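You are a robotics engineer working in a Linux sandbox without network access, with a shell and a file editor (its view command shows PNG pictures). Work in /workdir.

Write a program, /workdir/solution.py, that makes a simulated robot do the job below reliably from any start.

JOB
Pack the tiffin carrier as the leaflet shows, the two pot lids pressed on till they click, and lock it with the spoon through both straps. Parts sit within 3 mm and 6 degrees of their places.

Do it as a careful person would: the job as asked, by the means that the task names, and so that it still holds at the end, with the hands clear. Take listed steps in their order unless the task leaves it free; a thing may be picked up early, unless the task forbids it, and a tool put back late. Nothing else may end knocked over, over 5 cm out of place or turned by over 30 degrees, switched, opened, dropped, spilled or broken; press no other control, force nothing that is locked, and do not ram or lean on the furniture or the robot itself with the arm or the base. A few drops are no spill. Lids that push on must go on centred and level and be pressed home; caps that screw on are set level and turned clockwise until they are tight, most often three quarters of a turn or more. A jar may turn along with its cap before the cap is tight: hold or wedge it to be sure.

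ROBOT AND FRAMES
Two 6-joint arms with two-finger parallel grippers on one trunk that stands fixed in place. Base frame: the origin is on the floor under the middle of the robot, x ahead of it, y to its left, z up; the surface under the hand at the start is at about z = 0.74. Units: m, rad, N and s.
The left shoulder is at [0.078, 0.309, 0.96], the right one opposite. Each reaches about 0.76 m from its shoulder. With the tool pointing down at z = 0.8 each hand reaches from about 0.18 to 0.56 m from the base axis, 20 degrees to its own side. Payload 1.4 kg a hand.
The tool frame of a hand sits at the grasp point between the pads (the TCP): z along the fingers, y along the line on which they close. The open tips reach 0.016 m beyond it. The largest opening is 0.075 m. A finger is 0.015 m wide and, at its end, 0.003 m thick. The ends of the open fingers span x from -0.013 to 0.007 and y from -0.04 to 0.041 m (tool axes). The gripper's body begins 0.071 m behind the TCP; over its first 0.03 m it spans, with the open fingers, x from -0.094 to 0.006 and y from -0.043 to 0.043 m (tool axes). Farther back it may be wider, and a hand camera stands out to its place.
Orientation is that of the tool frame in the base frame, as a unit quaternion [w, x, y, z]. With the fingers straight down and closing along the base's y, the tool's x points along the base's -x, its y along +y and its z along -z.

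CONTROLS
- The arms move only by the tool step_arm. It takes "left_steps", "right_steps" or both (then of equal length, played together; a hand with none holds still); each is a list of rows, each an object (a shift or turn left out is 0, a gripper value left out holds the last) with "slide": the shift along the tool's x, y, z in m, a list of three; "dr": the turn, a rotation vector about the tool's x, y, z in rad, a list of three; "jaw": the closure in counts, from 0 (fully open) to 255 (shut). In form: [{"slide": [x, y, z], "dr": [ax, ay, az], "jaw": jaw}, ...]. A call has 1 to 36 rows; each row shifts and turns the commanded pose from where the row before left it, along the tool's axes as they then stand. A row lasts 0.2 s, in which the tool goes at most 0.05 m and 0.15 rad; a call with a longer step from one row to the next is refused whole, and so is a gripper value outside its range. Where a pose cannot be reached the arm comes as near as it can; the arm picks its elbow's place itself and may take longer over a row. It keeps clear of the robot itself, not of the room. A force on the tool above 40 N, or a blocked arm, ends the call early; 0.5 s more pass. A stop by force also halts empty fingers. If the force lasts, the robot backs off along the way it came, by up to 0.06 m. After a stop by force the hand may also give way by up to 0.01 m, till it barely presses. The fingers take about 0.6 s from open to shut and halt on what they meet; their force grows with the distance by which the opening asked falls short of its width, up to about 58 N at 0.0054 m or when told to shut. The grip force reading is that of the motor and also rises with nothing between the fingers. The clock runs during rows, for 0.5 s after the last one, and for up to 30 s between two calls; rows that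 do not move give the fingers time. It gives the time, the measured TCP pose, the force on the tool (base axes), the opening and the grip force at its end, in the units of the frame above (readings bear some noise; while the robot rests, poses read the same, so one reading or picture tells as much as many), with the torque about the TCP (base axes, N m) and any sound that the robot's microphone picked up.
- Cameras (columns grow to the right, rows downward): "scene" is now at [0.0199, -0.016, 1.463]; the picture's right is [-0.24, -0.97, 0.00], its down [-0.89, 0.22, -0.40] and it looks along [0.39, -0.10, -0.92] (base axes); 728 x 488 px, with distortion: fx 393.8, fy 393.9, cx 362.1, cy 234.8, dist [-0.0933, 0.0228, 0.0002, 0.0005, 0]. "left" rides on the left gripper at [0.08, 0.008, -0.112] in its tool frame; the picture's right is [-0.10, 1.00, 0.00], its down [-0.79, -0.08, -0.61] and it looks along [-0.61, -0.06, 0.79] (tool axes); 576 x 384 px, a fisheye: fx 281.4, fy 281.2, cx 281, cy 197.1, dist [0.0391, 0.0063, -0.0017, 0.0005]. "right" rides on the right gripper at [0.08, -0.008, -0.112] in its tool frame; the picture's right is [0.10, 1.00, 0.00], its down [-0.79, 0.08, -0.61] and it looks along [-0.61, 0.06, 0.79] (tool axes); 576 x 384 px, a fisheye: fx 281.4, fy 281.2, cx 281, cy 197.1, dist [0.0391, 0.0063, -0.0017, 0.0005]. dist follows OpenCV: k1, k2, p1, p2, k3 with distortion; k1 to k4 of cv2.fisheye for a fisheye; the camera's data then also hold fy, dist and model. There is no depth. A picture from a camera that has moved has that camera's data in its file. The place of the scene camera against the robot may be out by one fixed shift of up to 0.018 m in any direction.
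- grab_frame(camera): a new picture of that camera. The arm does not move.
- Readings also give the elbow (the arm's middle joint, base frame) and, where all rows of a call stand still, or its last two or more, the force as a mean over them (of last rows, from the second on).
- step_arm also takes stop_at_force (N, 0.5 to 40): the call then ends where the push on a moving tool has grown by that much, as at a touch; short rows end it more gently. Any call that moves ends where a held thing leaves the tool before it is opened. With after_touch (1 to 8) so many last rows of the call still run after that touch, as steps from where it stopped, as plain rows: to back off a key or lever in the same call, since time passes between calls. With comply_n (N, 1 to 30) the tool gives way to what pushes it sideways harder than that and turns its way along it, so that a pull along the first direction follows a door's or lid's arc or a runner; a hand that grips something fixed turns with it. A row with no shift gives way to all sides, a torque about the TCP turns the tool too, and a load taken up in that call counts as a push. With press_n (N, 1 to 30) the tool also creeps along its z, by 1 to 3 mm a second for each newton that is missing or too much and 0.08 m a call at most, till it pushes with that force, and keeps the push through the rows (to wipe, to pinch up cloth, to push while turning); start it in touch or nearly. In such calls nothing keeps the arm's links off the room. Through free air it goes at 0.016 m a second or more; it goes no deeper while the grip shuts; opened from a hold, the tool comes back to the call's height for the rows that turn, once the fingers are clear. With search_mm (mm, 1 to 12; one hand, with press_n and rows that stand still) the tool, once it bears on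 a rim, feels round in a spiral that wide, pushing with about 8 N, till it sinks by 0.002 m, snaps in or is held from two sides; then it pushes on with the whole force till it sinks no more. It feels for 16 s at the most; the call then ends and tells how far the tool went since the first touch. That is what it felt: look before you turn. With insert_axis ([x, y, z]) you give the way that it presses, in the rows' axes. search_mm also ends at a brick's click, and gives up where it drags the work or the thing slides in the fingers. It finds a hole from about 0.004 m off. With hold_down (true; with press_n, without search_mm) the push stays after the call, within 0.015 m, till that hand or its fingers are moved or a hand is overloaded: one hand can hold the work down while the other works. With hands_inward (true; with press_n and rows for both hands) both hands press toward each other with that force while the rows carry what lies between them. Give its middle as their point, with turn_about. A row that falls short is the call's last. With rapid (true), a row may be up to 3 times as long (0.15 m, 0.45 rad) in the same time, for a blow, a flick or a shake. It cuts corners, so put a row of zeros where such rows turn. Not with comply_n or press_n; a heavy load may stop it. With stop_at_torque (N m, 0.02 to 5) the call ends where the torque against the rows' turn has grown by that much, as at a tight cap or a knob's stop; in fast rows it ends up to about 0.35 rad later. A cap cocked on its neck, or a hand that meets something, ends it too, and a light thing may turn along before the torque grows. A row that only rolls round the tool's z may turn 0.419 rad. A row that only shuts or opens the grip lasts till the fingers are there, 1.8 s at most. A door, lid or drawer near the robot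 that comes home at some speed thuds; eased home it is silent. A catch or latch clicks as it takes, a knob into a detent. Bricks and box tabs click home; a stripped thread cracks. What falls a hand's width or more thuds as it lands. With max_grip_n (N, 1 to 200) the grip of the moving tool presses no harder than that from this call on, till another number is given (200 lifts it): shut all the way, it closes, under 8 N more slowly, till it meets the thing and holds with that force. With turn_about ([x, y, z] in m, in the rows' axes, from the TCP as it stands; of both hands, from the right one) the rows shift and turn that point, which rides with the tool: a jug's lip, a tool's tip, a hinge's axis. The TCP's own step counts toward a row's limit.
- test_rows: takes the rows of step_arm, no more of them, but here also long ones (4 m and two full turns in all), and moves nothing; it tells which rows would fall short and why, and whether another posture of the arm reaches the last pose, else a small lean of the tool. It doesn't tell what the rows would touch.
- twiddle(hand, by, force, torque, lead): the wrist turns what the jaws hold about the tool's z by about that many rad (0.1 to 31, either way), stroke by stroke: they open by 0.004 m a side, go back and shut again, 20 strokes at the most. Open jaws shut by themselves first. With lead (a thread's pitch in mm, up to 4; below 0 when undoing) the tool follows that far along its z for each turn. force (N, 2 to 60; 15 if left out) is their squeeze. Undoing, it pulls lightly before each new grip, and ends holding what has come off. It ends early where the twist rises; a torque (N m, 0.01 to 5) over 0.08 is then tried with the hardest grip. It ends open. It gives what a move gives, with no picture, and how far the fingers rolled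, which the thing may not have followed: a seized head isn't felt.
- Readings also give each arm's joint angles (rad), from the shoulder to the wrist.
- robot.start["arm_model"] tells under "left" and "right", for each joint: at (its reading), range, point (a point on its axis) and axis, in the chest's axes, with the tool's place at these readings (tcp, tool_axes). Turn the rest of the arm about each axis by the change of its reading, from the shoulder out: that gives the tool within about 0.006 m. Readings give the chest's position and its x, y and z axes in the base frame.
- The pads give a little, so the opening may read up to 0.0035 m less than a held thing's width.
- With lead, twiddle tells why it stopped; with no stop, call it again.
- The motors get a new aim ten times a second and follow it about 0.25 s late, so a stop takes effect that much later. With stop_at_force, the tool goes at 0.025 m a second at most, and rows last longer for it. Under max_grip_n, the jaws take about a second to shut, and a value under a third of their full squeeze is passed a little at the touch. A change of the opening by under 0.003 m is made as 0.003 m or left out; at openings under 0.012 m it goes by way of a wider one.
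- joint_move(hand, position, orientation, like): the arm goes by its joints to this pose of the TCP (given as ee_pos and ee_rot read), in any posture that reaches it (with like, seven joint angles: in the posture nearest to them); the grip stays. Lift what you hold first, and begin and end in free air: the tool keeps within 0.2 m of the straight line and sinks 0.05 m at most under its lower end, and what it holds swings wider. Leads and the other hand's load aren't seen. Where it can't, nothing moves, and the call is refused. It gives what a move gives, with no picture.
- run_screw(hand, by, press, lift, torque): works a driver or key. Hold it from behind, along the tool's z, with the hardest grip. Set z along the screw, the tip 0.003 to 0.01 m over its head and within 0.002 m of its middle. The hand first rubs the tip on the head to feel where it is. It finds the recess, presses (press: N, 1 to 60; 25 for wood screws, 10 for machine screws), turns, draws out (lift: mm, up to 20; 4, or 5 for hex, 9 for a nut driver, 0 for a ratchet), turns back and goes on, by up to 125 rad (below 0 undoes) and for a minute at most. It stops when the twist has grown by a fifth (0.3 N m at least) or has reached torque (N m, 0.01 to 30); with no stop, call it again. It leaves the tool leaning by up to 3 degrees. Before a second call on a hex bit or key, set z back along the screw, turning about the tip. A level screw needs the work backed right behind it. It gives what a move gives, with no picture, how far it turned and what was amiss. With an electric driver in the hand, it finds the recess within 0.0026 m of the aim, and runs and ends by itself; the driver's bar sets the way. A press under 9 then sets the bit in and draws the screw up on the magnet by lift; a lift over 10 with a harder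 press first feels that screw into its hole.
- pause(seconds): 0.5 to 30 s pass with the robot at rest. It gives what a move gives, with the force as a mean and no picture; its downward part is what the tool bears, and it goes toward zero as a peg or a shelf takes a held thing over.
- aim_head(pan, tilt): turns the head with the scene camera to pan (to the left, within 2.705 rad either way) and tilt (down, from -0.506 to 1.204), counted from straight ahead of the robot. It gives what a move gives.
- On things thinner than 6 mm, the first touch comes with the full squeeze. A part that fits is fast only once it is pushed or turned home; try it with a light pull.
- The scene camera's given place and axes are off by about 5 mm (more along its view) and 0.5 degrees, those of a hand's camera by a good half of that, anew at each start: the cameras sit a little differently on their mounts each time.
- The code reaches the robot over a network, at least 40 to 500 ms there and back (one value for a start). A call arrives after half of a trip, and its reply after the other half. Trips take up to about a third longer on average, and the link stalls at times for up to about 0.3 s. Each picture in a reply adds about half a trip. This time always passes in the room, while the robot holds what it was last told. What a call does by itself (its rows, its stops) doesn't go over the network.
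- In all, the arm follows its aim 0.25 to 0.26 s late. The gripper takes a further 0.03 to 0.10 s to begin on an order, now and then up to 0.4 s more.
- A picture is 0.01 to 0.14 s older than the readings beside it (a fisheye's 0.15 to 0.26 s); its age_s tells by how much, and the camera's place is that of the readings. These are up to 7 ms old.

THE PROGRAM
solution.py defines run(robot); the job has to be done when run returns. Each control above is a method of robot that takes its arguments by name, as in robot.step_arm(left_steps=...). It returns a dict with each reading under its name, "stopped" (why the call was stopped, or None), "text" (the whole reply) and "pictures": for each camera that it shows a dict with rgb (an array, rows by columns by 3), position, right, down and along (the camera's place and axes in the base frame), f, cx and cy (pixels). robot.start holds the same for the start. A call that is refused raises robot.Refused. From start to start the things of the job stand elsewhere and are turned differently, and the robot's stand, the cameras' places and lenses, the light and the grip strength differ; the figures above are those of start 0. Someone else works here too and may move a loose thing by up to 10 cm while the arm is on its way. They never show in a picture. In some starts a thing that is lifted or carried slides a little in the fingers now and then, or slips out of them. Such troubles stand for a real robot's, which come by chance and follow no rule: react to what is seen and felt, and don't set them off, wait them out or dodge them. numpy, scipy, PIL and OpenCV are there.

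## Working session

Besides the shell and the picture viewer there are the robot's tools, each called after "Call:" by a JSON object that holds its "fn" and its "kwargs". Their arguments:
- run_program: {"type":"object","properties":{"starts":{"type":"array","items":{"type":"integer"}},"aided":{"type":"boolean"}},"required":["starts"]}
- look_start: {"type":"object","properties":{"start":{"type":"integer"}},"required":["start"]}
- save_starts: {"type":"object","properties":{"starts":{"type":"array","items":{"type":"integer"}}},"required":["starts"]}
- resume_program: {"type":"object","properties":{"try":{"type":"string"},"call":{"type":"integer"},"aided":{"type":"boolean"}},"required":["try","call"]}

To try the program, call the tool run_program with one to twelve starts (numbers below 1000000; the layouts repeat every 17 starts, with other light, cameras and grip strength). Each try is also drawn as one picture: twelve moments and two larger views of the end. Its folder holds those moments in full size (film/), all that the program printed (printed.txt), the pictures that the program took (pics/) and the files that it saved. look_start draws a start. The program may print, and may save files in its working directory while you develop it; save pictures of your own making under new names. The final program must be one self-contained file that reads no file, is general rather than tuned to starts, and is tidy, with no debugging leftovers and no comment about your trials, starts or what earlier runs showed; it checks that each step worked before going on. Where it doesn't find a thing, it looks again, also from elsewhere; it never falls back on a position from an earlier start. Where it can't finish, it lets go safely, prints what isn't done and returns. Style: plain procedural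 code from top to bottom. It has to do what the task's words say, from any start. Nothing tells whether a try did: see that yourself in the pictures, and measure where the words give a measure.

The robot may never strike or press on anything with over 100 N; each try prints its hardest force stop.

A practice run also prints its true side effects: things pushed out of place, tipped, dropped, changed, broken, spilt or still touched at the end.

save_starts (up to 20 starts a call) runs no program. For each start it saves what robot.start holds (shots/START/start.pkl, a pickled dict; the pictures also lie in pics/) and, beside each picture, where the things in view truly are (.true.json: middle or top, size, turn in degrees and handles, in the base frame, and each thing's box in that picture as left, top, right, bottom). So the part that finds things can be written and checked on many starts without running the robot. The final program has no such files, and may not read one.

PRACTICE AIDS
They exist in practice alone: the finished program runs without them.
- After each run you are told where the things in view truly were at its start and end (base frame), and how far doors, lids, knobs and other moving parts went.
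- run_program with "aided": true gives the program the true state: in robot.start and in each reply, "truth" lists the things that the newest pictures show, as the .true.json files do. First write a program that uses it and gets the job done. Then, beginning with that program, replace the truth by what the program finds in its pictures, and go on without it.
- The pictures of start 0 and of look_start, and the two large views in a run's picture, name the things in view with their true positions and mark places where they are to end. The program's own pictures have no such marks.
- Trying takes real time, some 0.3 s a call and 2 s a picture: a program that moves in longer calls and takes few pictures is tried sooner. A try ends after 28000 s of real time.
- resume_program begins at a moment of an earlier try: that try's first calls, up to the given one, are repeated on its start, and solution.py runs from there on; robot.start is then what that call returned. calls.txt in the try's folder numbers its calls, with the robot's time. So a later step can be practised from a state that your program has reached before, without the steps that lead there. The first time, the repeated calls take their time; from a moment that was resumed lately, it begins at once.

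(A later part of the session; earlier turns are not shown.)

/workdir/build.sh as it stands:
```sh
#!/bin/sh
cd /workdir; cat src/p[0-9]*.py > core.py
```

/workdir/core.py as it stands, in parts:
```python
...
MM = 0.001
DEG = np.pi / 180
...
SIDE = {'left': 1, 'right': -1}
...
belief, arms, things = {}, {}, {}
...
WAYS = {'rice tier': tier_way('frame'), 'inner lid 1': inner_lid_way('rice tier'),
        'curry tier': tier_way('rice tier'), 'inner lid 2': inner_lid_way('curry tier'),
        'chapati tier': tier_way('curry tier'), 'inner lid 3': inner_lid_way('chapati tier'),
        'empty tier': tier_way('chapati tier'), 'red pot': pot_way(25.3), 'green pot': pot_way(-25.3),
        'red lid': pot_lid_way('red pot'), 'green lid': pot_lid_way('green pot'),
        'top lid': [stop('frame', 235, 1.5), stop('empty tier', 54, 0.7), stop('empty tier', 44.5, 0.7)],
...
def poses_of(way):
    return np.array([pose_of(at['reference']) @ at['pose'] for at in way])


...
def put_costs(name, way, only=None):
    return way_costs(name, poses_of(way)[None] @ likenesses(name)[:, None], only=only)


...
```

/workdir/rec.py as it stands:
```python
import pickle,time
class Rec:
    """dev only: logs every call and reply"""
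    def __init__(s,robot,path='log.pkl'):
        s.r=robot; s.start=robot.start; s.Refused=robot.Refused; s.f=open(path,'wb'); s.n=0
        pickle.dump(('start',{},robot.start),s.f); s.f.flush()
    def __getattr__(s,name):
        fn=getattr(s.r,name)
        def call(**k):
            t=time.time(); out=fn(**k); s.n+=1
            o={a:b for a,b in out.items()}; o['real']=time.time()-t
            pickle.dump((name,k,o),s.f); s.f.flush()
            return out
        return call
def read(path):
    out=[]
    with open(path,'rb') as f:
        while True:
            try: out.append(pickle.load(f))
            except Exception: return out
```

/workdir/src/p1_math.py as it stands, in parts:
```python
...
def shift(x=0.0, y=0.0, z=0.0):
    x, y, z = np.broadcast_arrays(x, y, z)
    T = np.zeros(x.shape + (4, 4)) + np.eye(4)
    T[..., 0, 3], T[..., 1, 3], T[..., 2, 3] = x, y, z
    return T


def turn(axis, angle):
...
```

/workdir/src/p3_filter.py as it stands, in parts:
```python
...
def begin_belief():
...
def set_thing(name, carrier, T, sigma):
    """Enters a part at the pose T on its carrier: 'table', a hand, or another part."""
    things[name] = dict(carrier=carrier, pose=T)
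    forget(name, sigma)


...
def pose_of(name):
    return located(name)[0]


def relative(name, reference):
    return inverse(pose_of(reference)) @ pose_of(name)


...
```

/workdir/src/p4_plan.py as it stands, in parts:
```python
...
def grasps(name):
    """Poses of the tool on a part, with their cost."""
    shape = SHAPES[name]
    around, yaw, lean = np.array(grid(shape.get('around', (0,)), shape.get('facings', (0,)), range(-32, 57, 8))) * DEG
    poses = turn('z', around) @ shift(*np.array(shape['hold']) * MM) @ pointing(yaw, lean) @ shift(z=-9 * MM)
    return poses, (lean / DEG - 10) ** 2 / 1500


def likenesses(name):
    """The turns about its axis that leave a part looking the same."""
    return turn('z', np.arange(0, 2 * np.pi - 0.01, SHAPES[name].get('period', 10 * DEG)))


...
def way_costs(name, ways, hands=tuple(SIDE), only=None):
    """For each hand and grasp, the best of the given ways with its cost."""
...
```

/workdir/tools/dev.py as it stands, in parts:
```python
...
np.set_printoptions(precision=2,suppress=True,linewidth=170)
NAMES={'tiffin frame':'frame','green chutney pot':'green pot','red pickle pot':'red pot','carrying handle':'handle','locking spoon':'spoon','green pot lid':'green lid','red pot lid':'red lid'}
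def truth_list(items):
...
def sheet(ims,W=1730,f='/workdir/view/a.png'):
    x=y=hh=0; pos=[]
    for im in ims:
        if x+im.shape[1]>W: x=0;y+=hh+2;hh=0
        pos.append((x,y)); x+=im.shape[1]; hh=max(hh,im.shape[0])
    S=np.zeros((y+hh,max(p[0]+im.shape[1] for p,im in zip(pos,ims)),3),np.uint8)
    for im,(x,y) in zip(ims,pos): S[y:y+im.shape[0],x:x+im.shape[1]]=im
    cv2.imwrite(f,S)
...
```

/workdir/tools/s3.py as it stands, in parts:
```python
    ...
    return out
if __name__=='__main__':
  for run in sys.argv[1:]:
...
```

Call:
{"fn": "run_program", "kwargs": {"starts": [0,15]}}

```text
start 0: the program ran to its end; ended at 92 s after 51 calls; force stops 0; side effects: tf rice is still touched; picture: runs/011_start0/film.png
truly, at the start (base frame, m): tiffin frame middle [0.441, -0.11, 0.854], turned -86.0 degrees; rice tier middle [0.498, 0.046, 0.765], turned -90.0 degrees; inner lid middle [0.256, -0.259, 0.747], turned 100.0 degrees; curry tier middle [0.524, 0.21, 0.765], turned 106.0 degrees; inner lid middle [0.408, -0.381, 0.747], turned -78.0 degrees; chapati tier middle [0.33, 0.077, 0.765], turned -94.0 degrees; inner lid middle [0.494, -0.246, 0.747], turned -87.0 degrees; empty tier middle [0.355, 0.225, 0.765], turned 4.0 degrees; green chutney pot middle [0.399, 0.351, 0.753], turned -78.0 degrees; red pickle pot middle [0.668, 0.288, 0.753], turned -113.0 degrees; top lid middle [0.269, -0.502, 0.75], turned 85.0 degrees; carrying handle middle [0.314, -0.09, 0.764], turned -87.0 degrees; locking spoon middle [0.534, -0.476, 0.756], turned -72.0 degrees; green pot lid middle [0.22, 0.036, 0.745], turned -87.0 degrees; red pot lid middle [0.197, -0.039, 0.745], turned -87.0 degrees; sealing ring middle [0.345, 0.48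, 0.745], turned -90.0 degrees
truly, at the end (base frame, m): tiffin frame middle [0.432, -0.13, 0.855], turned -70.0 degrees; rice tier middle [0.528, -0.159, 0.967], turned -77.0 degrees; inner lid middle [0.256, -0.259, 0.747], turned 100.0 degrees; curry tier middle [0.524, 0.21, 0.765], turned 106.0 degrees; inner lid middle [0.408, -0.381, 0.747], turned -78.0 degrees; chapati tier middle [0.33, 0.077, 0.765], turned -94.0 degrees; inner lid middle [0.494, -0.246, 0.747], turned -87.0 degrees; empty tier middle [0.355, 0.225, 0.765], turned 4.0 degrees; top lid middle [0.269, -0.502, 0.75], turned 85.0 degrees; carrying handle middle [0.314, -0.09, 0.764], turned -87.0 degrees; locking spoon middle [0.534, -0.476, 0.756], turned -72.0 degrees; green pot lid middle [0.22, 0.036, 0.745], turned -87.0 degrees; red pot lid middle [0.197, -0.039, 0.745], turned -87.0 degrees; tiffin leaflet middle [0.688, -0.125, 0.873], turned -92.0 degrees; spoon rest middle [0.533, -0.472, 0.748], turned -72.0 degrees
-7 -48 -5 -2] bias [1 9 6 11 5 3] w 3.6 F [-2.8 3.1 1.0]
   p[34] left frae!:0.57/2 ricr!:0.33/1
   m[35] t=68 l rows 3 miss [-1 -7 -17 -39 -6 0] bias [1 13 6 15 7 2] w 3.4 F [1.9 -1.5 2.3]
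   m[36] t=70 l rows 3 miss [1 -12 -8 -36 1 -1] bias [1 12 10 18 10 2] w 3.4 F [-3.4 2.8 1.3]
   m[37] t=71 l rows 3 miss [-0 -15 0 -42 -2 -2] bias [1 15 9 21 9 2] w 3.4 F [-2.3 2.4 1.3]
   m[38] t=72 l rows 3 miss [-1 -11 -6 -35 -2 -2] bias [1 18 8 24 8 2] w 3.4 F [-2.9 3.6 0.3]
   p[39] left frae:0.71/2 ricr!:0.14/12
   m[40] t=74 l rows 3 miss [-0 -5 -16 -31 -2 -7] bias [1 21 8 26 8 3] w 3.2 F [1.9 -2.0 4.1]
   m[41] t=76 l rows 3 miss [0 -3 -18 -25 3 -6] bias [1 20 11 29 8 6] w 3.2 F [1.8 -2.0 4.1]
   m[42] t=77 l rows 3 miss [-0 -11 0 -40 -1 -2] bias [1 18 15 31 5 9] w 3.2 F [-0.2 1.9 2.0]
   m[43] t=78 l rows 3 miss [0 -11 -1 -37 2 -2] bias [1 21 14 33 6 10] w 3.2 F [-2.6 3.8 0.8]
   p[44] left frae:0.64/2 ricr!:0.09/3
   m[45] t=80 l rows 3 miss [-0 -12 -0 -37 1 -0] bias [0 24 13 34 5 10] w 3.2 F [-1.7 3.7 0.5]
   m[46] t=81 l rows 3 miss [-0 -5 -13 -27 -0 0] bias [0 26 12 36 4 9] w 3.2 F [-2.4 2.8 0.2]
   m[47] t=82 l rows 3 miss [0 -6 -10 -28 2 -2] bias [0 27 11 38 4 9] w 3.2 F [-3.4 3.5 0.7]
   m[48] t=84 l rows 3 miss [-1 -5 -13 -24 0 -2] bias [0 28 10 39 3 8] w 3.2 F [2.3 -1.5 4.7]
   p[49] left frae:0.61/2 ricr!:0.13/4 inn3:1.00/10
  aligned[49] rice tier @frame 0,199: [7.1 6.3 11.1 1.8 -2.2 0.1] +-[2.9 2.9 2.6 2.9 2.9]
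Traceback (most recent call last):
  File "solution.py", line 10, in run
    bring(robot,name,way)
    ~~~~~^^^^^^^^^^^^^^^^
  File "/workdir/core.py", line 1410, in bring
    put(robot, hand, name, leg, last)
    ~~~^^^^^^^^^^^^^^^^^^^^^^^^^^^^^^
  File "/workdir/core.py", line 1343, in put
    slide(robot, hand, [tool_for(hand, name, goal())])
    ~~~~~^^^^^^^^^^^^^^^^^^^^^^^^^^^^^^^^^^^^^^^^^^^^^
  File "/workdir/core.py", line 1163, in slide
    drive(robot, hand, straight(hand, [pose_of(hand), *poses])[1:], speed, load)
    ~~~~~^^^^^^^^^^^^^^^^^^^^^^^^^^^^^^^^^^^^^^^^^^^^^^^^^^^^^^^^^^^^^^^^^^^^^^^
  File "/workdir/core.py", line 1112, in drive
    send(robot, hand, rows)
    ~~~~^^^^^^^^^^^^^^^^^^^
  File "/workdir/devrun.py", line 24, in send
    r=sd(robot,hand,rows,**k); a=arms[hand]
  File "/workdir/core.py", line 1080, in send
    raise Trouble(f'the {hand} hand was stopped: {reply["stopped"]}')
core.Trouble: the left hand was stopped: stopped in row 27 (left hand): the arm was blocked; the commanded pose is now the measured one

start 15: the program ran to its end; ended at 296 s after 170 calls; force stops 0; side effects: tf curry is still touched; tf frame is still touched; picture: runs/011_start15/film.png
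truly, at the start (base frame, m): tiffin frame middle [0.41, -0.107, 0.854], turned -89.0 degrees; rice tier middle [0.499, 0.051, 0.765], turned -82.0 degrees; inner lid middle [0.342, -0.262, 0.747], turned -84.0 degrees; curry tier middle [0.547, 0.224, 0.765], turned 147.0 degrees; inner lid middle [0.448, -0.412, 0.747], turned -99.0 degrees; chapati tier middle [0.325, 0.088, 0.765], turned -88.0 degrees; inner lid middle [0.525, -0.255, 0.747], turned -75.0 degrees; empty tier middle [0.298, 0.243, 0.765], turned -86.0 degrees; green chutney pot middle [0.405, 0.313, 0.753], turned -127.0 degrees; red pickle pot middle [0.478, 0.368, 0.753], turned 135.0 degrees; top lid middle [0.466, -0.548, 0.75], turned -97.0 degrees; carrying handle middle [0.268, -0.071, 0.764], turned -94.0 degrees; locking spoon middle [0.624, -0.439, 0.756], turned -126.0 degrees; green pot lid middle [0.241, -0.38, 0.745], turned 113.0 degrees; red pot lid middle [0.211, -0.206, 0.745], turned 174.0 degrees
truly, at the end (base frame, m): tiffin frame middle [0.404, -0.105, 0.857], turned -69.0 degrees; rice tier middle [0.406, -0.108, 0.773], turned -69.0 degrees; inner lid middle [0.407, -0.108, 0.783], turned -60.0 degrees; curry tier middle [0.435, -0.095, 0.893], turned 96.0 degrees; inner lid middle [0.448, -0.412, 0.747], turned -99.0 degrees; chapati tier middle [0.325, 0.088, 0.765], turned -88.0 degrees; inner lid middle [0.525, -0.255, 0.747], turned -75.0 degrees; empty tier middle [0.298, 0.243, 0.765], turned -86.0 degrees; green chutney pot middle [0.405, 0.313, 0.753], turned -127.0 degrees; top lid middle [0.466, -0.548, 0.75], turned -97.0 degrees; carrying handle middle [0.268, -0.071, 0.764], turned -94.0 degrees; locking spoon middle [0.624, -0.439, 0.756], turned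 -126.0 degrees; green pot lid middle [0.241, -0.38, 0.745], turned 113.0 degrees; red pot lid middle [0.211, -0.206, 0.745], turned 174.0 degrees; tiffin leaflet middle [0.719, -0.1, 0.873], turned -90.0 degrees
[0 -116 -44 90 100 -10] bias [-0 41 33 -6 -20 29] w 3.0 F [-7.0 6.0 31.6]
   p[158] left ricr!:0.92/36 frae!:0.14/0 inn1!:0.34/14 curr!:0.16/4 inn2:0.99/10
   m[159] t=280 l rows 3 miss [0 -121 -43 89 102 -8] bias [-0 42 35 -10 -22 31] w 3.0 F [-8.9 8.2 33.1]
   m[160] t=282 l rows 3 miss [-0 -120 -43 86 101 -6] bias [-0 43 36 -14 -25 33] w 3.4 F [-7.7 7.4 33.3]
   m[161] t=283 l rows 3 miss [0 -120 -42 83 102 -4] bias [-0 44 38 -17 -27 33] w 3.4 F [-7.5 6.9 32.0]
   m[162] t=284 l rows 3 miss [0 -119 -42 81 103 -2] bias [-0 45 39 -20 -30 33] w 3.4 F [-8.4 7.8 32.5]
   p[163] left ricr!:0.09/1 frae!:0.15/1 inn1!:0.23/11 curr!:0.21/5
   m[164] t=286 l rows 3 miss [0 -121 -41 79 102 -0] bias [-0 46 40 -23 -32 31] w 3.4 F [-7.8 6.8 34.3]
   m[165] t=288 l rows 3 miss [0 -120 -41 77 103 0] bias [-0 47 42 -25 -34 29] w 3.4 F [-9.6 7.4 32.9]
   m[166] t=289 l rows 3 miss [-1 -120 -41 75 100 0] bias [-0 47 43 -28 -35 27] w 3.8 F [-8.6 7.8 34.0]
   m[167] t=290 l rows 3 miss [0 -119 -41 71 102 -0] bias [-0 48 44 -30 -37 24] w 3.8 F [-7.9 7.3 33.4]
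   p[168] left ricr!:0.13/2 frae!:0.10/13 inn1!:0.12/4 curr!:0.11/3
  aligned[168] curry tier @rice  0,55: [-5.5 28.0 69.0 7.1 -1.1 3.8] +-[2.9 2.8 2.6 2.9 2.9]
 == checkpoint curry_tier_hover at call 168
Traceback (most recent call last):
  File "solution.py", line 10, in run
    bring(robot,name,way)
    ~~~~~^^^^^^^^^^^^^^^^
  File "/workdir/core.py", line 1410, in bring
    put(robot, hand, name, leg, last)
    ~~~^^^^^^^^^^^^^^^^^^^^^^^^^^^^^^
  File "/workdir/core.py", line 1351, in put
    seat(robot, hand, name, way)
    ~~~~^^^^^^^^^^^^^^^^^^^^^^^^
  File "/workdir/core.py", line 1359, in seat
    slide(robot, hand, [tool_for(hand, name, goal)], 0.03, weight_of(name))
    ~~~~~^^^^^^^^^^^^^^^^^^^^^^^^^^^^^^^^^^^^^^^^^^^^^^^^^^^^^^^^^^^^^^^^^^
  File "/workdir/core.py", line 1163, in slide
    drive(robot, hand, straight(hand, [pose_of(hand), *poses])[1:], speed, load)
    ~~~~~^^^^^^^^^^^^^^^^^^^^^^^^^^^^^^^^^^^^^^^^^^^^^^^^^^^^^^^^^^^^^^^^^^^^^^^
  File "/workdir/core.py", line 1112, in drive
    send(robot, hand, rows)
    ~~~~^^^^^^^^^^^^^^^^^^^
  File "/workdir/devrun.py", line 24, in send
    r=sd(robot,hand,rows,**k); a=arms[hand]
  File "/workdir/core.py", line 1080, in send
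    raise Trouble(f'the {hand} hand was stopped: {reply["stopped"]}')
core.Trouble: the left hand was stopped: stopped in row 17 (left hand): the arm was blocked (hand on something outside); the commanded pose is now the measured one
```

```bash
cd /workdir && head -52 runs/011_start0/printed.txt | cut -c1-170; echo; grep -v '^   m\[' runs/011_start15/printed.txt | head -90 | cut -c1-150
```

```text
layout 0
   p[2] left frae:0.80/2
   p[2] right frae:0.92/16
   m[3] t=6 l rows 18 miss [1 1 0 -3 -3 4] bias [0 0 0 0 0 0] w 75.0 F [0.2 0.9 -2.2]
   p[4] left frae:0.81/2
   m[5] t=11 l rows 15 miss [5 -9 13 4 3 -0] bias [-0 -0 -0 1 1 -1] w 75.0 F [2.7 0.1 1.8]
   p[6] left frae:0.89/0
   m[7] t=16 l rows 20 miss [-4 10 -4 2 -2 -1] bias [-2 2 -3 -0 -0 -1] w 75.0 F [0.8 -0.8 -0.4]
   m[8] t=18 r rows 10 miss [-1 -3 9 -6 1 3] bias [0 0 0 0 0 0] w 75.0 F [2.4 0.0 1.5]
   p[9] right frae:0.92/3 gret!:0.80/0
   m[10] t=23 r rows 15 miss [-0 -1 0 10 2 -1] bias [0 1 -3 2 -0 -1] w 75.0 F [2.0 -0.5 1.1]
   p[11] right frae:0.90/1
   m[12] t=28 r rows 20 miss [-6 8 -7 7 -4 -6] bias [0 1 -3 -1 -1 -1] w 75.0 F [0.6 -1.9 0.7]
 == checkpoint survey at call 12
===== rice tier left 69 [ -5.8  55.2  50.9 163.6  17.2 -59.6] direct
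   m[13] t=35 l rows 29 miss [-5 2 5 -8 2 2] bias [-0 -0 -1 -1 1 -1] w 19.5 F [-1.5 1.1 0.9]
   p[14] left frae:0.77/5 spon:0.90/11
   m[15] t=38 l rows 8 miss [-2 2 3 -2 -0 2] bias [1 -1 -3 2 -0 -1] w 19.5 F [-1.1 -0.3 1.6]
   p[16] left ricr!:0.54/2 frae:0.82/1
   m[17] t=40 l rows 8 miss [-2 1 0 -6 -0 1] bias [2 -2 -4 2 -0 -2] w 19.5 F [0.6 -0.3 1.7]
   p[18] left ricr!:0.34/2 frae:0.84/0
   m[19] t=42 l rows 3 miss [-1 1 1 -10 -2 -2] bias [2 -2 -3 4 -0 -2] w 3.6 F [-0.1 -0.1 1.0]
   p[20] left ricr!:0.46/1 frae:0.80/1
   m[21] t=45 l rows 6 miss [-1 3 -8 5 -0 -5] bias [2 -2 -3 4 -0 -2] w 3.6 F [0.2 0.4 -4.4]
   m[22] t=47 l rows 10 miss [-1 -2 -9 5 0 -1] bias [2 -2 -3 4 -0 -1] w 3.6 F [1.0 -1.4 -3.9]
   p[23] left frae:0.81/1 ricr!:0.52/1
  in hand [ 1.   2.  -0.5  0.4 -0.3  0.1]
   m[24] t=55 l rows 33 miss [0 1 7 -13 -1 -8] bias [2 -1 -0 2 -0 -1] w 3.6 F [-0.1 1.0 -2.5]
   p[25] left frae:0.81/0 ricr!:0.33/4
  arrive[25] rice tier @frame 0,235: [2.6 1.1 -0.2 0.4 -0.4 -0.5] +-[2.9 2.7 2.3 2.7 2.7]
   m[26] t=57 l rows 3 miss [-1 -0 -3 3 4 -2] bias [1 -1 -2 4 0 1] w 3.6 F [-1.3 0.6 -4.5]
   p[27] left frae:0.84/0 ricr!:0.32/1
  aligned[27] rice tier @frame 0,235: [-0.6 0.6 0.7 0.3 0.1 0.1] +-[2.9 2.7 2.4 2.7 2.7]
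   m[28] t=61 l rows 13 miss [1 -20 -11 -36 -3 3] bias [1 -1 -0 2 -2 2] w 3.6 F [2.5 -2.3 1.0]
   p[29] left frae!:0.61/0 ricr!:0.32/1
  arrive[29] rice tier @frame 0,199: [10.1 6.2 20.7 2.2 -3.1 -0.0] +-[3.1 2.9 2.5 2.8 2.8]
   m[30] t=63 l rows 3 miss [1 -21 -14 -22 -1 -4] bias [1 2 2 5 -1 1] w 3.6 F [-3.3 4.7 -0.8]
   m[31] t=64 l rows 3 miss [-0 -17 -14 -31 -5 1] bias [1 6 2 9 -0 3] w 3.6 F [-3.8 4.3 -0.8]
   m[32] t=65 l rows 3 miss [0 -3 -28 -45 -4 -0] bias [1 10 2 12 3 3] w 3.6 F [2.1 -2.5 3.7]
   m[33] t=67 l rows 3 miss [-0 -16 -7 -48 -5 -2] bias [1 9 6 11 5 3] w 3.6 F [-2.8 3.1 1.0]
   p[34] left frae!:0.57/2 ricr!:0.33/1
   m[35] t=68 l rows 3 miss [-1 -7 -17 -39 -6 0] bias [1 13 6 15 7 2] w 3.4 F [1.9 -1.5 2.3]
   m[36] t=70 l rows 3 miss [1 -12 -8 -36 1 -1] bias [1 12 10 18 10 2] w 3.4 F [-3.4 2.8 1.3]
   m[37] t=71 l rows 3 miss [-0 -15 0 -42 -2 -2] bias [1 15 9 21 9 2] w 3.4 F [-2.3 2.4 1.3]
   m[38] t=72 l rows 3 miss [-1 -11 -6 -35 -2 -2] bias [1 18 8 24 8 2] w 3.4 F [-2.9 3.6 0.3]
   p[39] left frae:0.71/2 ricr!:0.14/12
   m[40] t=74 l rows 3 miss [-0 -5 -16 -31 -2 -7] bias [1 21 8 26 8 3] w 3.2 F [1.9 -2.0 4.1]
   m[41] t=76 l rows 3 miss [0 -3 -18 -25 3 -6] bias [1 20 11 29 8 6] w 3.2 F [1.8 -2.0 4.1]
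   m[42] t=77 l rows 3 miss [-0 -11 0 -40 -1 -2] bias [1 18 15 31 5 9] w 3.2 F [-0.2 1.9 2.0]
   m[43] t=78 l rows 3 miss [0 -11 -1 -37 2 -2] bias [1 21 14 33 6 10] w 3.2 F [-2.6 3.8 0.8]
   p[44] left frae:0.64/2 ricr!:0.09/3
   m[45] t=80 l rows 3 miss [-0 -12 -0 -37 1 -0] bias [0 24 13 34 5 10] w 3.2 F [-1.7 3.7 0.5]

layout 15
   p[2] left frae:0.93/1
   p[2] right frae:0.90/5
   p[4] left frae:0.93/1
   p[6] left frae:0.89/0
   p[9] right frae!:0.93/34 empr:0.93/13 gret!:0.83/0
   p[11] right frae:0.94/2
 == checkpoint survey at call 12
===== rice tier left 69 [ -5.8  55.2  50.9 163.6  17.2 -59.6] direct
   p[14] left ricr:0.73/12 frae:0.90/7
   p[16] left frae:0.90/2 inn2!:0.86/0
   p[18] left ricr!:0.42/2 frae:0.87/0 spon!:0.30/0
   p[20] left frae:0.89/0 ricr!:0.48/5 hane!:0.55/1 redd!:0.52/0
   p[23] left frae:0.86/1 ricr!:0.47/3
  in hand [-0.9  1.   0.2  0.2  0.1 -0.1]
   p[25] left ricr!:0.30/1
  arrive[25] rice tier @frame 0,235: [4.1 2.1 6.6 0.9 -0.9 -0.5] +-[2.9 2.9 2.3 2.7 2.7]
   p[28] left frae!:0.59/1 ricr!:0.28/4
  aligned[28] rice tier @frame 0,235: [0.6 0.4 0.3 0.4 -0.1 0.2] +-[2.9 2.9 2.4 2.7 2.7]
   p[30] left frae:0.61/1 ricr!:0.32/1
  arrive[30] rice tier @frame 0,199: [2.8 1.4 1.0 0.7 -0.4 -0.1] +-[2.8 2.8 2.4 2.7 2.7]
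   p[32] left frae:0.83/1 ricr!:0.32/1 inn2!:0.55/0
  aligned[32] rice tier @frame 0,199: [0.2 -1.0 -0.7 0.3 0.2 -0.2] +-[2.8 2.8 2.5 2.8 2.8]
   p[34] left frae:0.91/6 ricr:0.77/2
  arrive[34] rice tier @frame 0,12: [5.6 0.8 -0.3 0.8 -1.2 -0.5] +-[0.7 0.8 0.3 0.2 0.2]
   p[39] left frae:0.85/5 ricr:0.83/0
   p[44] left frae:0.81/11 ricr:0.83/1
   p[49] left frae:0.75/11 ricr:0.83/0
   p[54] left frae!:0.16/3 ricr:0.75/3
  aligned[54] rice tier @frame 0,12: [1.7 0.1 1.4 0.4 0.4 -0.3] +-[0.5 0.5 0.3 0.2 0.2]
 == checkpoint rice_tier_hover at call 54
   p[56] left frae:0.82/29 ricr:0.68/1
  down[56] rice tier @frame 0,4: [4.0 2.2 2.1 0.0 -0.1 -1.6] +-[0.5 0.6 0.3 0.2 0.2]
   p[58] left frae:0.70/3 ricr:0.70/2
  rubbed[58] rice tier @frame 0,4: [4.9 2.0 -0.6 0.8 -0.5 -1.2] +-[0.5 0.5 0.3 0.2 0.2]
 == checkpoint rice_tier_seated at call 58
   p[62] left frae:0.76/4 ricr:0.89/18
  left[62] rice tier @frame 0,4: [-1.3 0.3 0.2 0.4 -0.3 1.0] +-[0.3 0.3 0.3 0.2 0.2]
   p[64] left frae:0.95/2
  left[64] rice tier @frame 0,4: [-1.2 0.3 0.2 0.3 -0.2 1.0] +-[0.3 0.3 0.3 0.2 0.2]
 == checkpoint rice_tier_done at call 64
===== inner lid 1 right 6 [ -2.5   0.   20.7   0.  163.2   0. ] direct
   p[67] right frae:0.93/6 ricr:0.96/2
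   p[69] right frae:0.89/1 ricr:0.86/0 curr!:0.53/0
   p[71] right frae:0.91/1 ricr:0.84/0 curr!:0.47/1
   p[73] right frae:0.86/0 ricr:0.84/0 inn1:0.97/0 curr!:0.47/0
   p[76] right ricr:0.95/2 frae:0.86/1 inn1:0.93/0 redt!:0.52/0
  in hand [ 1.   0.1  0.5  0.1 -0.2  0. ]
   p[78] right inn1:0.75/0 ricr:0.84/0 frae:0.69/7
  arrive[78] inner lid 1 @frame 0,238: [-2.5 0.5 0.6 0.0 0.5 0.0] +-[0.3 0.2 0.3 0.2 0.2]
  aligned[78] inner lid 1 @frame 0,238: [-2.5 0.5 0.6 0.0 0.5 0.0] +-[0.3 0.2 0.3 0.2 0.2]
   p[80] right ricr:0.90/2 frae:0.94/9 inn1:0.79/1
  arrive[80] inner lid 1 @rice  0,55: [-0.0 0.1 -1.1 0.3 0.3 0.0] +-[0.3 0.1 0.3 0.2 0.2]
  aligned[80] inner lid 1 @rice  0,55: [-0.0 0.1 -1.1 0.3 0.3 0.0] +-[0.3 0.1 0.3 0.2 0.2]
 == checkpoint inner_lid_1_hover at call 80
   p[82] right ricr:0.98/2 frae:0.97/2 inn1!:0.44/0 gret!:0.53/0
  down[82] inner lid 1 @rice  0,28: [-0.5 1.6 5.0 0.2 -0.1 -0.0] +-[0.6 0.5 0.6 0.5 0.5]
   p[84] right ricr:0.98/2 frae:0.94/6 inn1:0.70/1 gret!:0.59/0
  rubbed[84] inner lid 1 @rice  0,28: [-0.7 1.8 0.2 0.2 -0.1 -0.0] +-[0.4 0.1 0.3 0.3 0.3]
 == checkpoint inner_lid_1_seated at call 84
   p[88] right ricr:0.98/1 frae:0.94/10 inn1:0.83/0
  left[88] inner lid 1 @rice  0,28: [-0.7 2.2 -0.2 -0.2 0.0 -0.0] +-[0.1 0.3 0.4 0.3 0.2]
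   p[90] right ricr:0.95/1 frae:0.74/2 inn1:0.84/2
  left[90] inner lid 1 @rice  0,28: [-0.6 2.0 -0.1 -0.2 0.1 -0.0] +-[0.1 0.2 0.3 0.2 0.2]
 == checkpoint inner_lid_1_done at call 90
===== curry tier left 69 [ -5.8  55.2  50.9 163.6  17.2 -59.6] direct
   p[93] left frae:0.94/0
   p[95] left frae:0.94/2
   p[97] left curr!:0.53/8 frae:1.00/0 spon!:0.44/0
   p[99] left curr:0.56/4 frae:1.00/1 spon!:0.34/0
   p[102] left curr!:0.35/1 ricr:0.82/0 frae:0.95/0
  in hand [ 1.8  1.5  0.2 -0.2  0.7  2.6]
   p[104] left curr!:0.32/0
  arrive[104] curry tier @frame 0,235: [5.0 6.5 3.9 0.9 -0.9 0.2] +-[2.0 2.1 1.7 2.1 2.1]
   p[109] left curr!:0.30/1
   p[114] left curr!:0.32/1
   p[119] left curr!:0.31/0
   p[124] left curr!:0.33/0
  aligned[124] curry tier @frame 0,235: [1.0 3.4 2.5 0.4 -0.3 0.3] +-[2.3 2.3 2.0 2.4 2.4]
   p[126] left curr!:0.29/0
  arrive[126] curry tier @frame 0,199: [7.2 5.1 22.6 1.9 -3.0 -0.1] +-[2.5 2.5 2.1 2.4 2.4]
   p[131] left curr!:0.33/0
   p[136] left curr!:0.34/1
   p[141] left curr!:0.31/1
   p[146] left curr!:0.28/0
  aligned[146] curry tier @frame 0,199: [13.8 8.7 21.4 2.1 -3.6 -0.5] +-[2.7 2.7 2.3 2.6 2.6]
   p[148] left ricr!:0.04/2 frae!:0.29/1 inn1!:0.38/18 curr!:0.09/3 inn2:1.00/16
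  arrive[148] curry tier @rice  0,55: [-13.2 23.9 66.4 6.6 0.7 3.2] +-[2.7 2.7 2.4 2.7 2.7]
   p[153] left hane:0.90/14 ricr!:0.89/34 frae!:0.22/3 inn1!:0.33/13 curr!:0.15/3 inn2:1.00/16
   p[158] left ricr!:0.92/36 frae!:0.14/0 inn1!:0.34/14 curr!:0.16/4 inn2:0.99/10
```

View /workdir/runs/011_start0/film.png

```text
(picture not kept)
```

```bash
cd /workdir && cat > tools/ov.py <<'E'
from dev import *
# ov.py run[_start] calls... : sheet of overlays
run=glob.glob(f'/workdir/runs/{sys.argv[1]}*')[0]; ims=[]; sc=1.0
for a in sys.argv[2:]:
    if a.startswith('x'): sc=float(a[1:]); continue
    for f in sorted(glob.glob(f'{run}/ov/{int(a):04d}*.jpg')): ims.append(cv2.resize(cv2.imread(f),None,fx=sc,fy=sc,interpolation=cv2.INTER_AREA))
sheet(ims)
E
cd tools; python ov.py 011_start0 16 23 25 29
```

```text
(no output)
```

View /workdir/view/a.png

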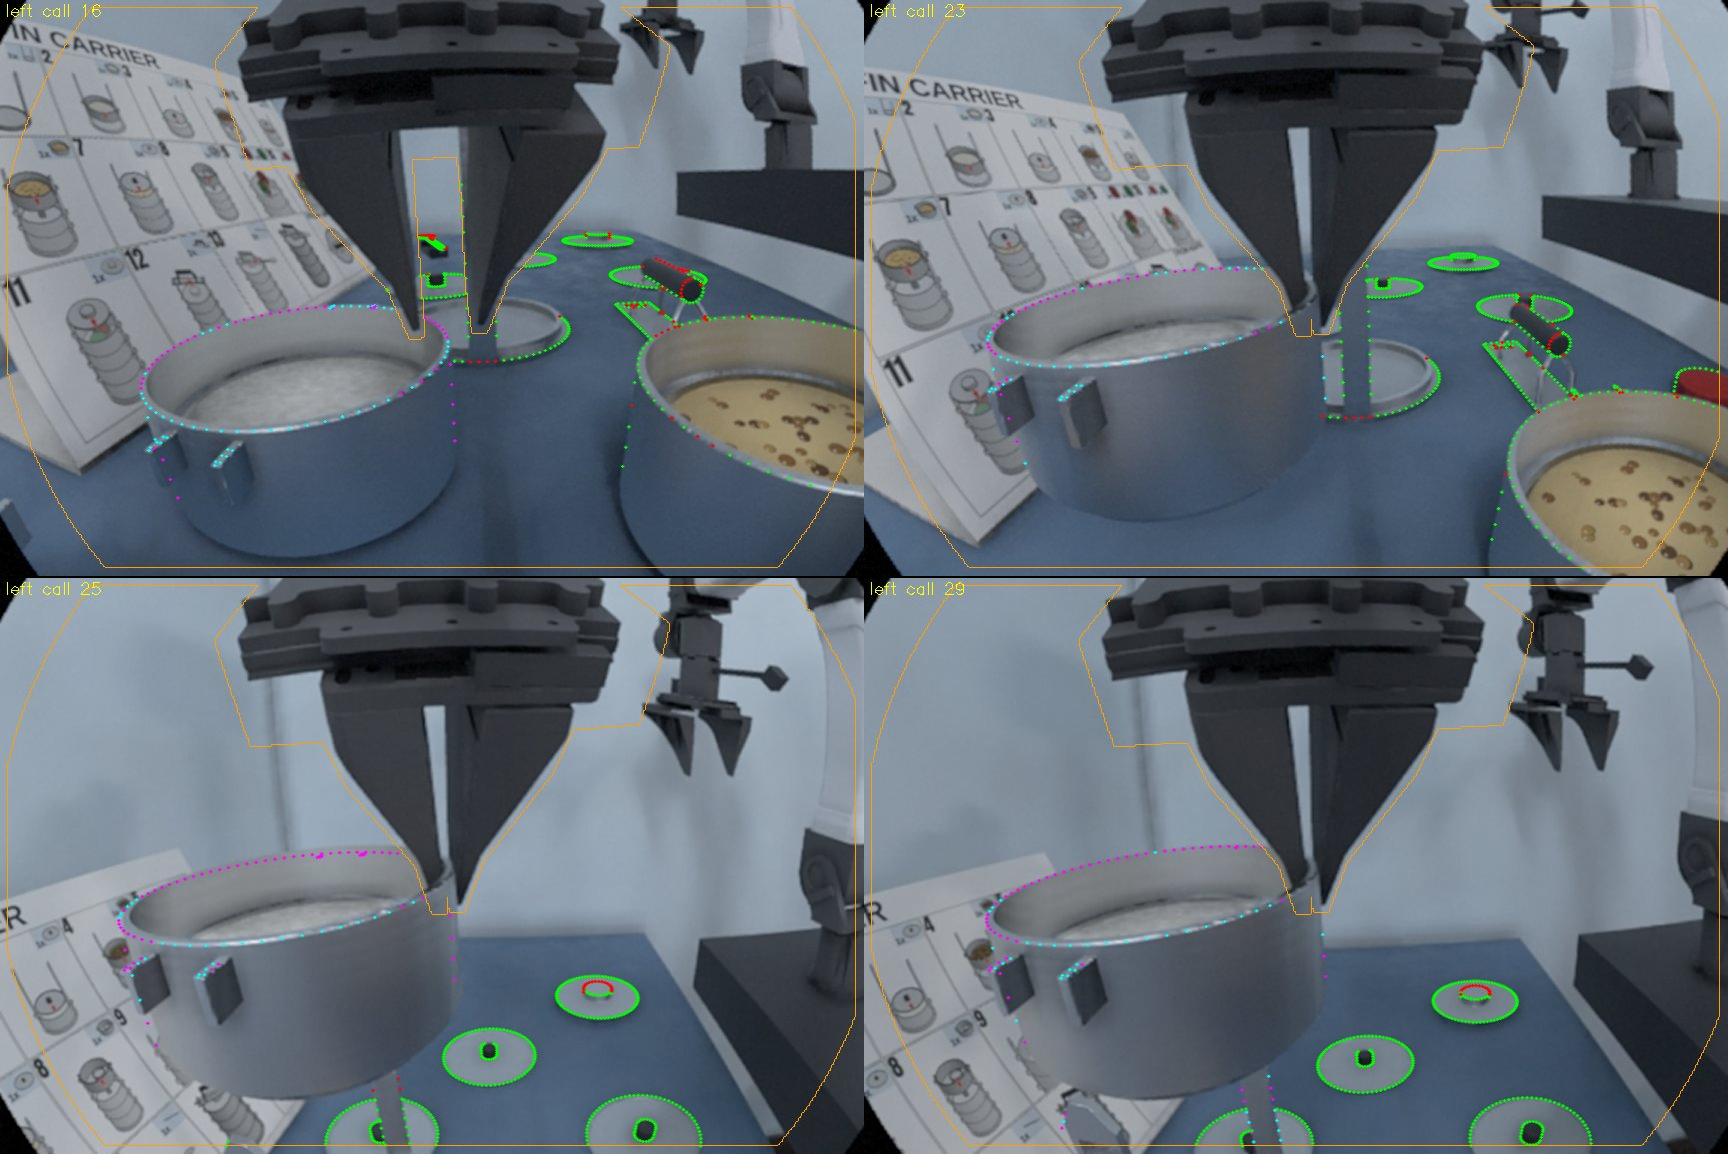

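```bash
cd /workdir && python - <<'E'
p='/workdir/src/p4_plan.py'; s=open(p).read()
s=s.replace("    return poses, (lean / DEG - 10) ** 2 / 1500\n","    return poses, (np.maximum(0, lean / DEG - 12) / 18) ** 2 + (np.minimum(0, lean / DEG) / 25) ** 2\n")
s=s.replace("range(-32, 57, 8)","range(-32, 49, 8)")
open(p,'w').write(s)
E
sh build.sh; cat > tools/f4.py <<'E'
from dev import *
def side_ways(name):
    F=pose_of('frame'); w=WAYS[name]; end=poses_of(w)[-1]; z=205 if 'tier' in name else 200
    return np.array([[F@shift(0,s*0.07,z*MM)@L,F@shift(0,0,z*MM)@L,end@L] for s in (1,-1) for L in likenesses(name)])
def study_pose(x,y,yaw,names,verbose=False):
    begin_belief()
    for h in SIDE: arms[h]=dict(q=np.array([0,0,1.7,1.3,1.57,0]),width=0.075,load=np.zeros(3),load_at=np.zeros(3))
    set_thing('frame','table',shift(x,y)@turn('z',yaw*DEG),0.001); out=[]
    for n,w in WAYS.items():
        if n in names:
            b=way_costs(n,side_ways(n)) if 'tier' in n or n=='top lid' else put_costs(n,w)
            r=[]
            for h in SIDE:
                o=[(v[0],k[1]) for k,v in b.items() if k[0]==h]
                r.append('%.1f(%d)'%(min(o)[0],-32+8*(min(o)[1]%11)) if o else '-')
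            out.append('%15s'%'/'.join(r))
        set_thing(n,w[-1]['reference'],w[-1]['pose'],0.001)
    return out
if __name__=='__main__':
    names=['rice tier','inner lid 1','empty tier','red pot','green pot','red lid','green lid','handle','spoon']
    print(' '*16,*['%15s'%n for n in names])
    for x,y in eval(sys.argv[1]):
        for yaw in eval(sys.argv[2]): print('%.2f %5.2f %5d'%(x,y,yaw),*study_pose(x,y,yaw,names),flush=True)
E
cd tools; export OMP_NUM_THREADS=1; (python f4.py "[(0.33,0),(0.33,-0.1),(0.33,-0.2),(0.40,0)]" "(-60,-90,-120,-150,-180)" > /tmp/a.txt &  python f4.py "[(0.40,-0.1),(0.40,-0.2),(0.46,-0.1),(0.46,-0.2)]" "(-60,-90,-120,-150,-180)" > /tmp/b.txt; wait); cat /tmp/a.txt; tail -n +2 /tmp/b.txt
```

```text
                       rice tier     inner lid 1      empty tier         red pot       green pot         red lid       green lid          handle           spoon
0.33  0.00   -60 0.0(16)/0.5(16) 0.7(-8)/0.0(16) 0.0(16)/0.1(16) 1.0(-8)/1.5(32)   1.0(0)/1.3(8) 0.9(-8)/1.7(24)   0.9(0)/1.0(0) 0.1(16)/0.9(-16)        -/0.6(8)
0.33  0.00   -90 0.2(16)/0.2(16)   1.3(8)/1.3(8) 0.0(16)/0.0(16) 1.5(32)/1.5(32)   1.1(0)/1.1(0) 1.7(24)/1.7(24)   1.0(0)/1.0(0) 0.2(24)/0.2(24)        -/1.1(8)
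0.33  0.00  -120 0.5(16)/0.0(16) 0.0(16)/0.7(-8) 0.1(16)/0.0(16) 1.5(32)/1.0(-8)   1.3(8)/1.0(0) 1.7(24)/0.9(-8)   1.0(0)/0.9(0) 0.9(-16)/0.1(16)        -/1.0(8)
0.33  0.00  -150 0.9(16)/0.0(16) 0.0(16)/1.0(-8) 0.2(16)/0.0(16)  1.5(32)/1.0(0)  1.3(8)/0.9(-8)  1.7(24)/0.9(0)  1.0(0)/0.8(-8)       -/0.1(16)  0.8(16)/1.0(8)
0.33  0.00  -180 0.3(16)/0.3(16)   0.7(8)/0.7(8) 0.0(16)/0.0(16)  1.5(32)/1.1(0)  1.1(0)/1.5(32)  1.7(24)/1.0(0)  1.0(0)/1.7(24) 0.3(24)/0.3(24)             -/-
0.33 -0.10   -60 0.5(24)/0.6(16) 2.2(40)/0.0(16) 0.2(24)/0.2(16) 4.0(40)/1.5(32)        -/0.6(0) 3.5(32)/1.7(24)        -/0.6(0) 0.3(24)/0.9(-16)        -/0.4(8)
0.33 -0.10   -90 0.5(24)/0.1(16)  1.8(40)/0.1(8) 0.2(24)/0.0(16) 1.5(32)/1.5(32)        -/0.6(0) 1.8(32)/1.7(24)  2.5(24)/0.6(0) 0.6(32)/0.2(16)        -/0.5(0)
0.33 -0.10  -120 1.9(24)/0.0(16)  0.7(24)/0.6(0) 0.3(24)/0.0(16) 1.5(32)/0.9(-8)  2.0(16)/0.6(0) 1.7(24)/0.9(-8)  2.0(16)/0.7(0) 1.2(-32)/0.0(16)        -/1.1(8)
0.33 -0.10  -150 1.9(-24)/0.0(16) 0.2(24)/0.5(-8) 0.9(24)/0.0(16)  1.5(32)/0.6(0)  1.9(16)/0.7(0)  1.7(24)/0.7(0)  2.0(16)/0.7(0)       -/0.0(16)       -/1.1(16)
0.33 -0.10  -180 1.7(24)/0.0(16)  1.1(32)/0.6(0) 0.2(24)/0.0(16)  1.5(32)/0.6(0) 2.1(16)/1.5(32)  1.7(24)/0.7(0) 2.1(16)/1.7(24) 1.2(-24)/0.1(16)        -/1.1(0)
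0.33 -0.20   -60 2.1(48)/0.3(16)        -/0.0(8) 1.2(40)/0.1(16)       -/1.5(32)        -/0.5(0)       -/1.7(24)        -/0.6(0) 1.3(40)/0.6(16)        -/0.4(8)
0.33 -0.20   -90 2.0(40)/0.1(16)  2.6(48)/0.0(8) 1.2(40)/0.1(16) 4.5(48)/1.5(32)        -/0.5(0)       -/1.7(24)        -/0.6(0) 2.0(48)/0.4(16)        -/0.4(0)
0.33 -0.20  -120       -/0.0(16)  1.4(40)/0.3(8) 1.3(40)/0.0(16) 2.7(48)/1.5(32)        -/0.5(0) 2.6(40)/1.7(24)        -/0.6(0)       -/0.1(16)      -/0.8(-16)
0.33 -0.20  -150        -/0.0(8)  1.2(40)/0.4(0)        -/0.0(8)  1.9(40)/0.6(0)        -/0.6(0)  2.2(40)/0.7(0)        -/0.7(0)       -/0.0(16)             -/-
0.33 -0.20  -180        -/0.0(8)  1.3(40)/0.4(0)  1.3(40)/0.0(8)  2.4(40)/0.6(0)        -/0.7(0)  2.4(40)/0.7(0)       -/0.8(-8)       -/0.0(16)        -/1.4(0)
0.40  0.00   -60 0.5(24)/2.3(-24) 1.4(40)/0.3(24) 0.1(16)/0.4(24) 1.4(-8)/1.5(32)        -/1.6(8) 1.2(-8)/1.7(24)  2.5(16)/1.2(8)       0.2(24)/-             -/-
0.40  0.00   -90 0.8(24)/0.8(24) 1.7(40)/1.7(40) 0.1(16)/0.1(16) 1.5(32)/1.5(32)   1.9(8)/1.9(8) 1.7(24)/1.7(24)   1.4(8)/1.4(8) 0.6(24)/0.6(24)        -/1.1(8)
0.40  0.00  -120 2.3(-24)/0.5(24) 0.3(24)/1.4(40) 0.4(24)/0.1(16) 1.5(32)/1.4(-8)        1.6(8)/- 1.7(24)/1.2(-8)  1.2(8)/2.5(16)       -/0.2(24)        -/1.0(8)
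0.40  0.00  -150 2.1(-24)/0.3(16) 0.3(24)/1.5(40) 0.3(16)/0.1(16)       1.5(32)/-  1.7(8)/2.1(32)       1.7(24)/-  1.3(8)/1.4(-8) 1.5(-32)/0.2(24)        -/1.0(8)
0.40  0.00  -180 0.5(24)/0.5(24) 1.7(40)/1.7(40) 0.1(16)/0.1(16) 1.5(32)/2.0(16) 2.0(16)/1.5(32)  1.7(24)/1.5(8)  1.5(8)/1.7(24) 0.4(24)/0.4(24)             -/-
0.40 -0.10   -60  0.8(24)/0.9(8) 2.7(48)/0.0(16) 0.6(24)/0.3(16) 5.2(48)/1.5(32)        -/1.0(0)       -/1.7(24)        -/0.9(0)       0.7(32)/-       -/0.8(16)
0.40 -0.10   -90 1.1(24)/0.5(24)  1.7(40)/0.5(8) 0.5(24)/0.1(16) 1.9(40)/1.5(32)        -/1.0(0) 2.3(40)/1.7(24)  3.3(24)/0.9(0) 1.3(40)/0.4(24)        -/0.5(0)
0.40 -0.10  -120 3.5(-32)/0.0(16) 0.7(32)/1.4(40) 0.7(32)/0.0(16) 1.6(32)/1.5(-8)        -/0.9(0) 1.8(32)/1.4(-8)  2.4(24)/0.9(0)       -/0.1(16)        -/1.0(0)
0.40 -0.10  -150 2.8(-32)/0.0(16) 0.6(32)/0.9(-8) 1.3(32)/0.0(16)  1.5(32)/0.9(0)        -/0.9(0)  1.7(32)/0.9(0)  2.4(24)/0.9(0)       -/0.0(16)        -/1.0(8)
0.40 -0.10  -180 2.2(24)/0.0(16) 1.7(40)/1.5(40) 0.5(24)/0.0(16)  1.8(40)/0.9(0)       -/1.5(32)  2.0(32)/0.9(0)  2.6(24)/1.7(0) 1.6(40)/0.1(16)  1.2(24)/1.0(0)
0.40 -0.20   -60 2.2(48)/0.5(16)       -/0.0(16) 2.2(48)/0.1(16)       -/1.5(32)        -/0.7(0)       -/1.7(24)        -/0.7(0) 2.0(48)/0.7(16)       -/0.8(16)
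0.40 -0.20   -90 2.5(40)/0.4(16) 3.8(48)/0.0(16) 1.7(40)/0.1(16)       -/1.5(32)        -/0.7(0)       -/1.7(24)        -/0.7(0)       -/0.7(16)        -/0.5(8)
0.40 -0.20  -120       -/0.1(16)  2.2(48)/0.3(8) 2.4(48)/0.0(16) 3.2(48)/1.5(32)        -/0.7(0) 2.9(48)/1.7(24)        -/0.7(0)       -/0.1(16)      -/1.0(-16)
0.40 -0.20  -150       -/0.0(16) 2.1(48)/0.5(-8)       -/0.0(16)  2.8(48)/0.7(0)        -/0.7(0)  2.7(48)/0.8(0)        -/0.7(0)       -/0.0(16)        -/1.0(8)
0.40 -0.20  -180       -/0.0(16) 2.4(48)/0.5(-8) 2.2(48)/0.0(16)  4.1(48)/0.7(0)        -/0.7(0)        -/0.7(0)        -/0.8(0)       -/0.0(16)        -/1.0(8)
0.46 -0.10   -60 2.0(40)/1.7(-24) 3.8(48)/0.1(16) 1.0(32)/0.6(16)       -/1.5(32)        -/1.5(8)       -/1.7(24)        -/1.2(8)       1.3(40)/-             -/-
0.46 -0.10   -90 3.1(32)/1.5(16) 1.8(40)/0.6(16) 1.0(32)/0.1(16) 2.9(48)/1.5(32)        -/1.6(8) 2.8(48)/1.7(24)        -/1.2(8) 2.4(48)/0.8(-24)        -/0.7(0)
0.46 -0.10  -120 3.1(-32)/0.5(24) 1.2(40)/1.8(40) 2.3(48)/0.1(16) 1.9(40)/1.5(32)       -/2.1(16) 2.2(40)/1.7(24)        -/1.5(8)       -/0.2(24)        -/1.0(8)
0.46 -0.10  -150 3.1(-32)/0.1(16) 1.2(40)/1.4(32) 2.3(48)/0.1(16) 1.9(40)/2.3(-8)             -/- 2.2(40)/2.4(-8)       -/2.5(-8)       -/0.2(24)        -/1.0(8)
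0.46 -0.10  -180 3.1(32)/0.5(24) 1.8(40)/1.3(40) 1.0(32)/0.1(16) 2.9(48)/2.3(16)       -/1.2(-8)  2.8(48)/1.6(8)       -/1.2(-8) 2.4(48)/0.2(24)  1.4(32)/1.0(8)
0.46 -0.20   -60 4.3(48)/0.6(16)       -/0.0(16) 4.3(48)/0.1(16)       -/1.5(32)        -/1.3(8)       -/1.7(24)        -/1.1(8)      -/1.1(-24)             -/-
0.46 -0.20   -90 4.3(48)/0.7(16)       -/0.0(16) 2.5(48)/0.2(16)       -/1.5(32)        -/1.3(8)       -/1.7(24)        -/1.1(8)      -/1.5(-32)        -/0.7(8)
0.46 -0.20  -120       -/0.4(16)      -/1.6(-16)       -/0.0(16)       -/1.5(32)        -/1.4(8)       -/1.7(24)        -/1.1(0)       -/0.3(24)        -/1.1(8)
0.46 -0.20  -150       -/0.0(16)       -/0.8(-8)       -/0.0(16)       -/1.0(-8)        -/1.1(0)       -/0.9(-8)        -/1.0(0)       -/0.1(16)        -/1.0(8)
0.46 -0.20  -180       -/0.0(16)       -/0.8(-8)       -/0.0(16)        -/1.1(0)       -/1.0(-8)        -/1.0(0)       -/0.9(-8)       -/0.1(16)        -/1.0(8)
```

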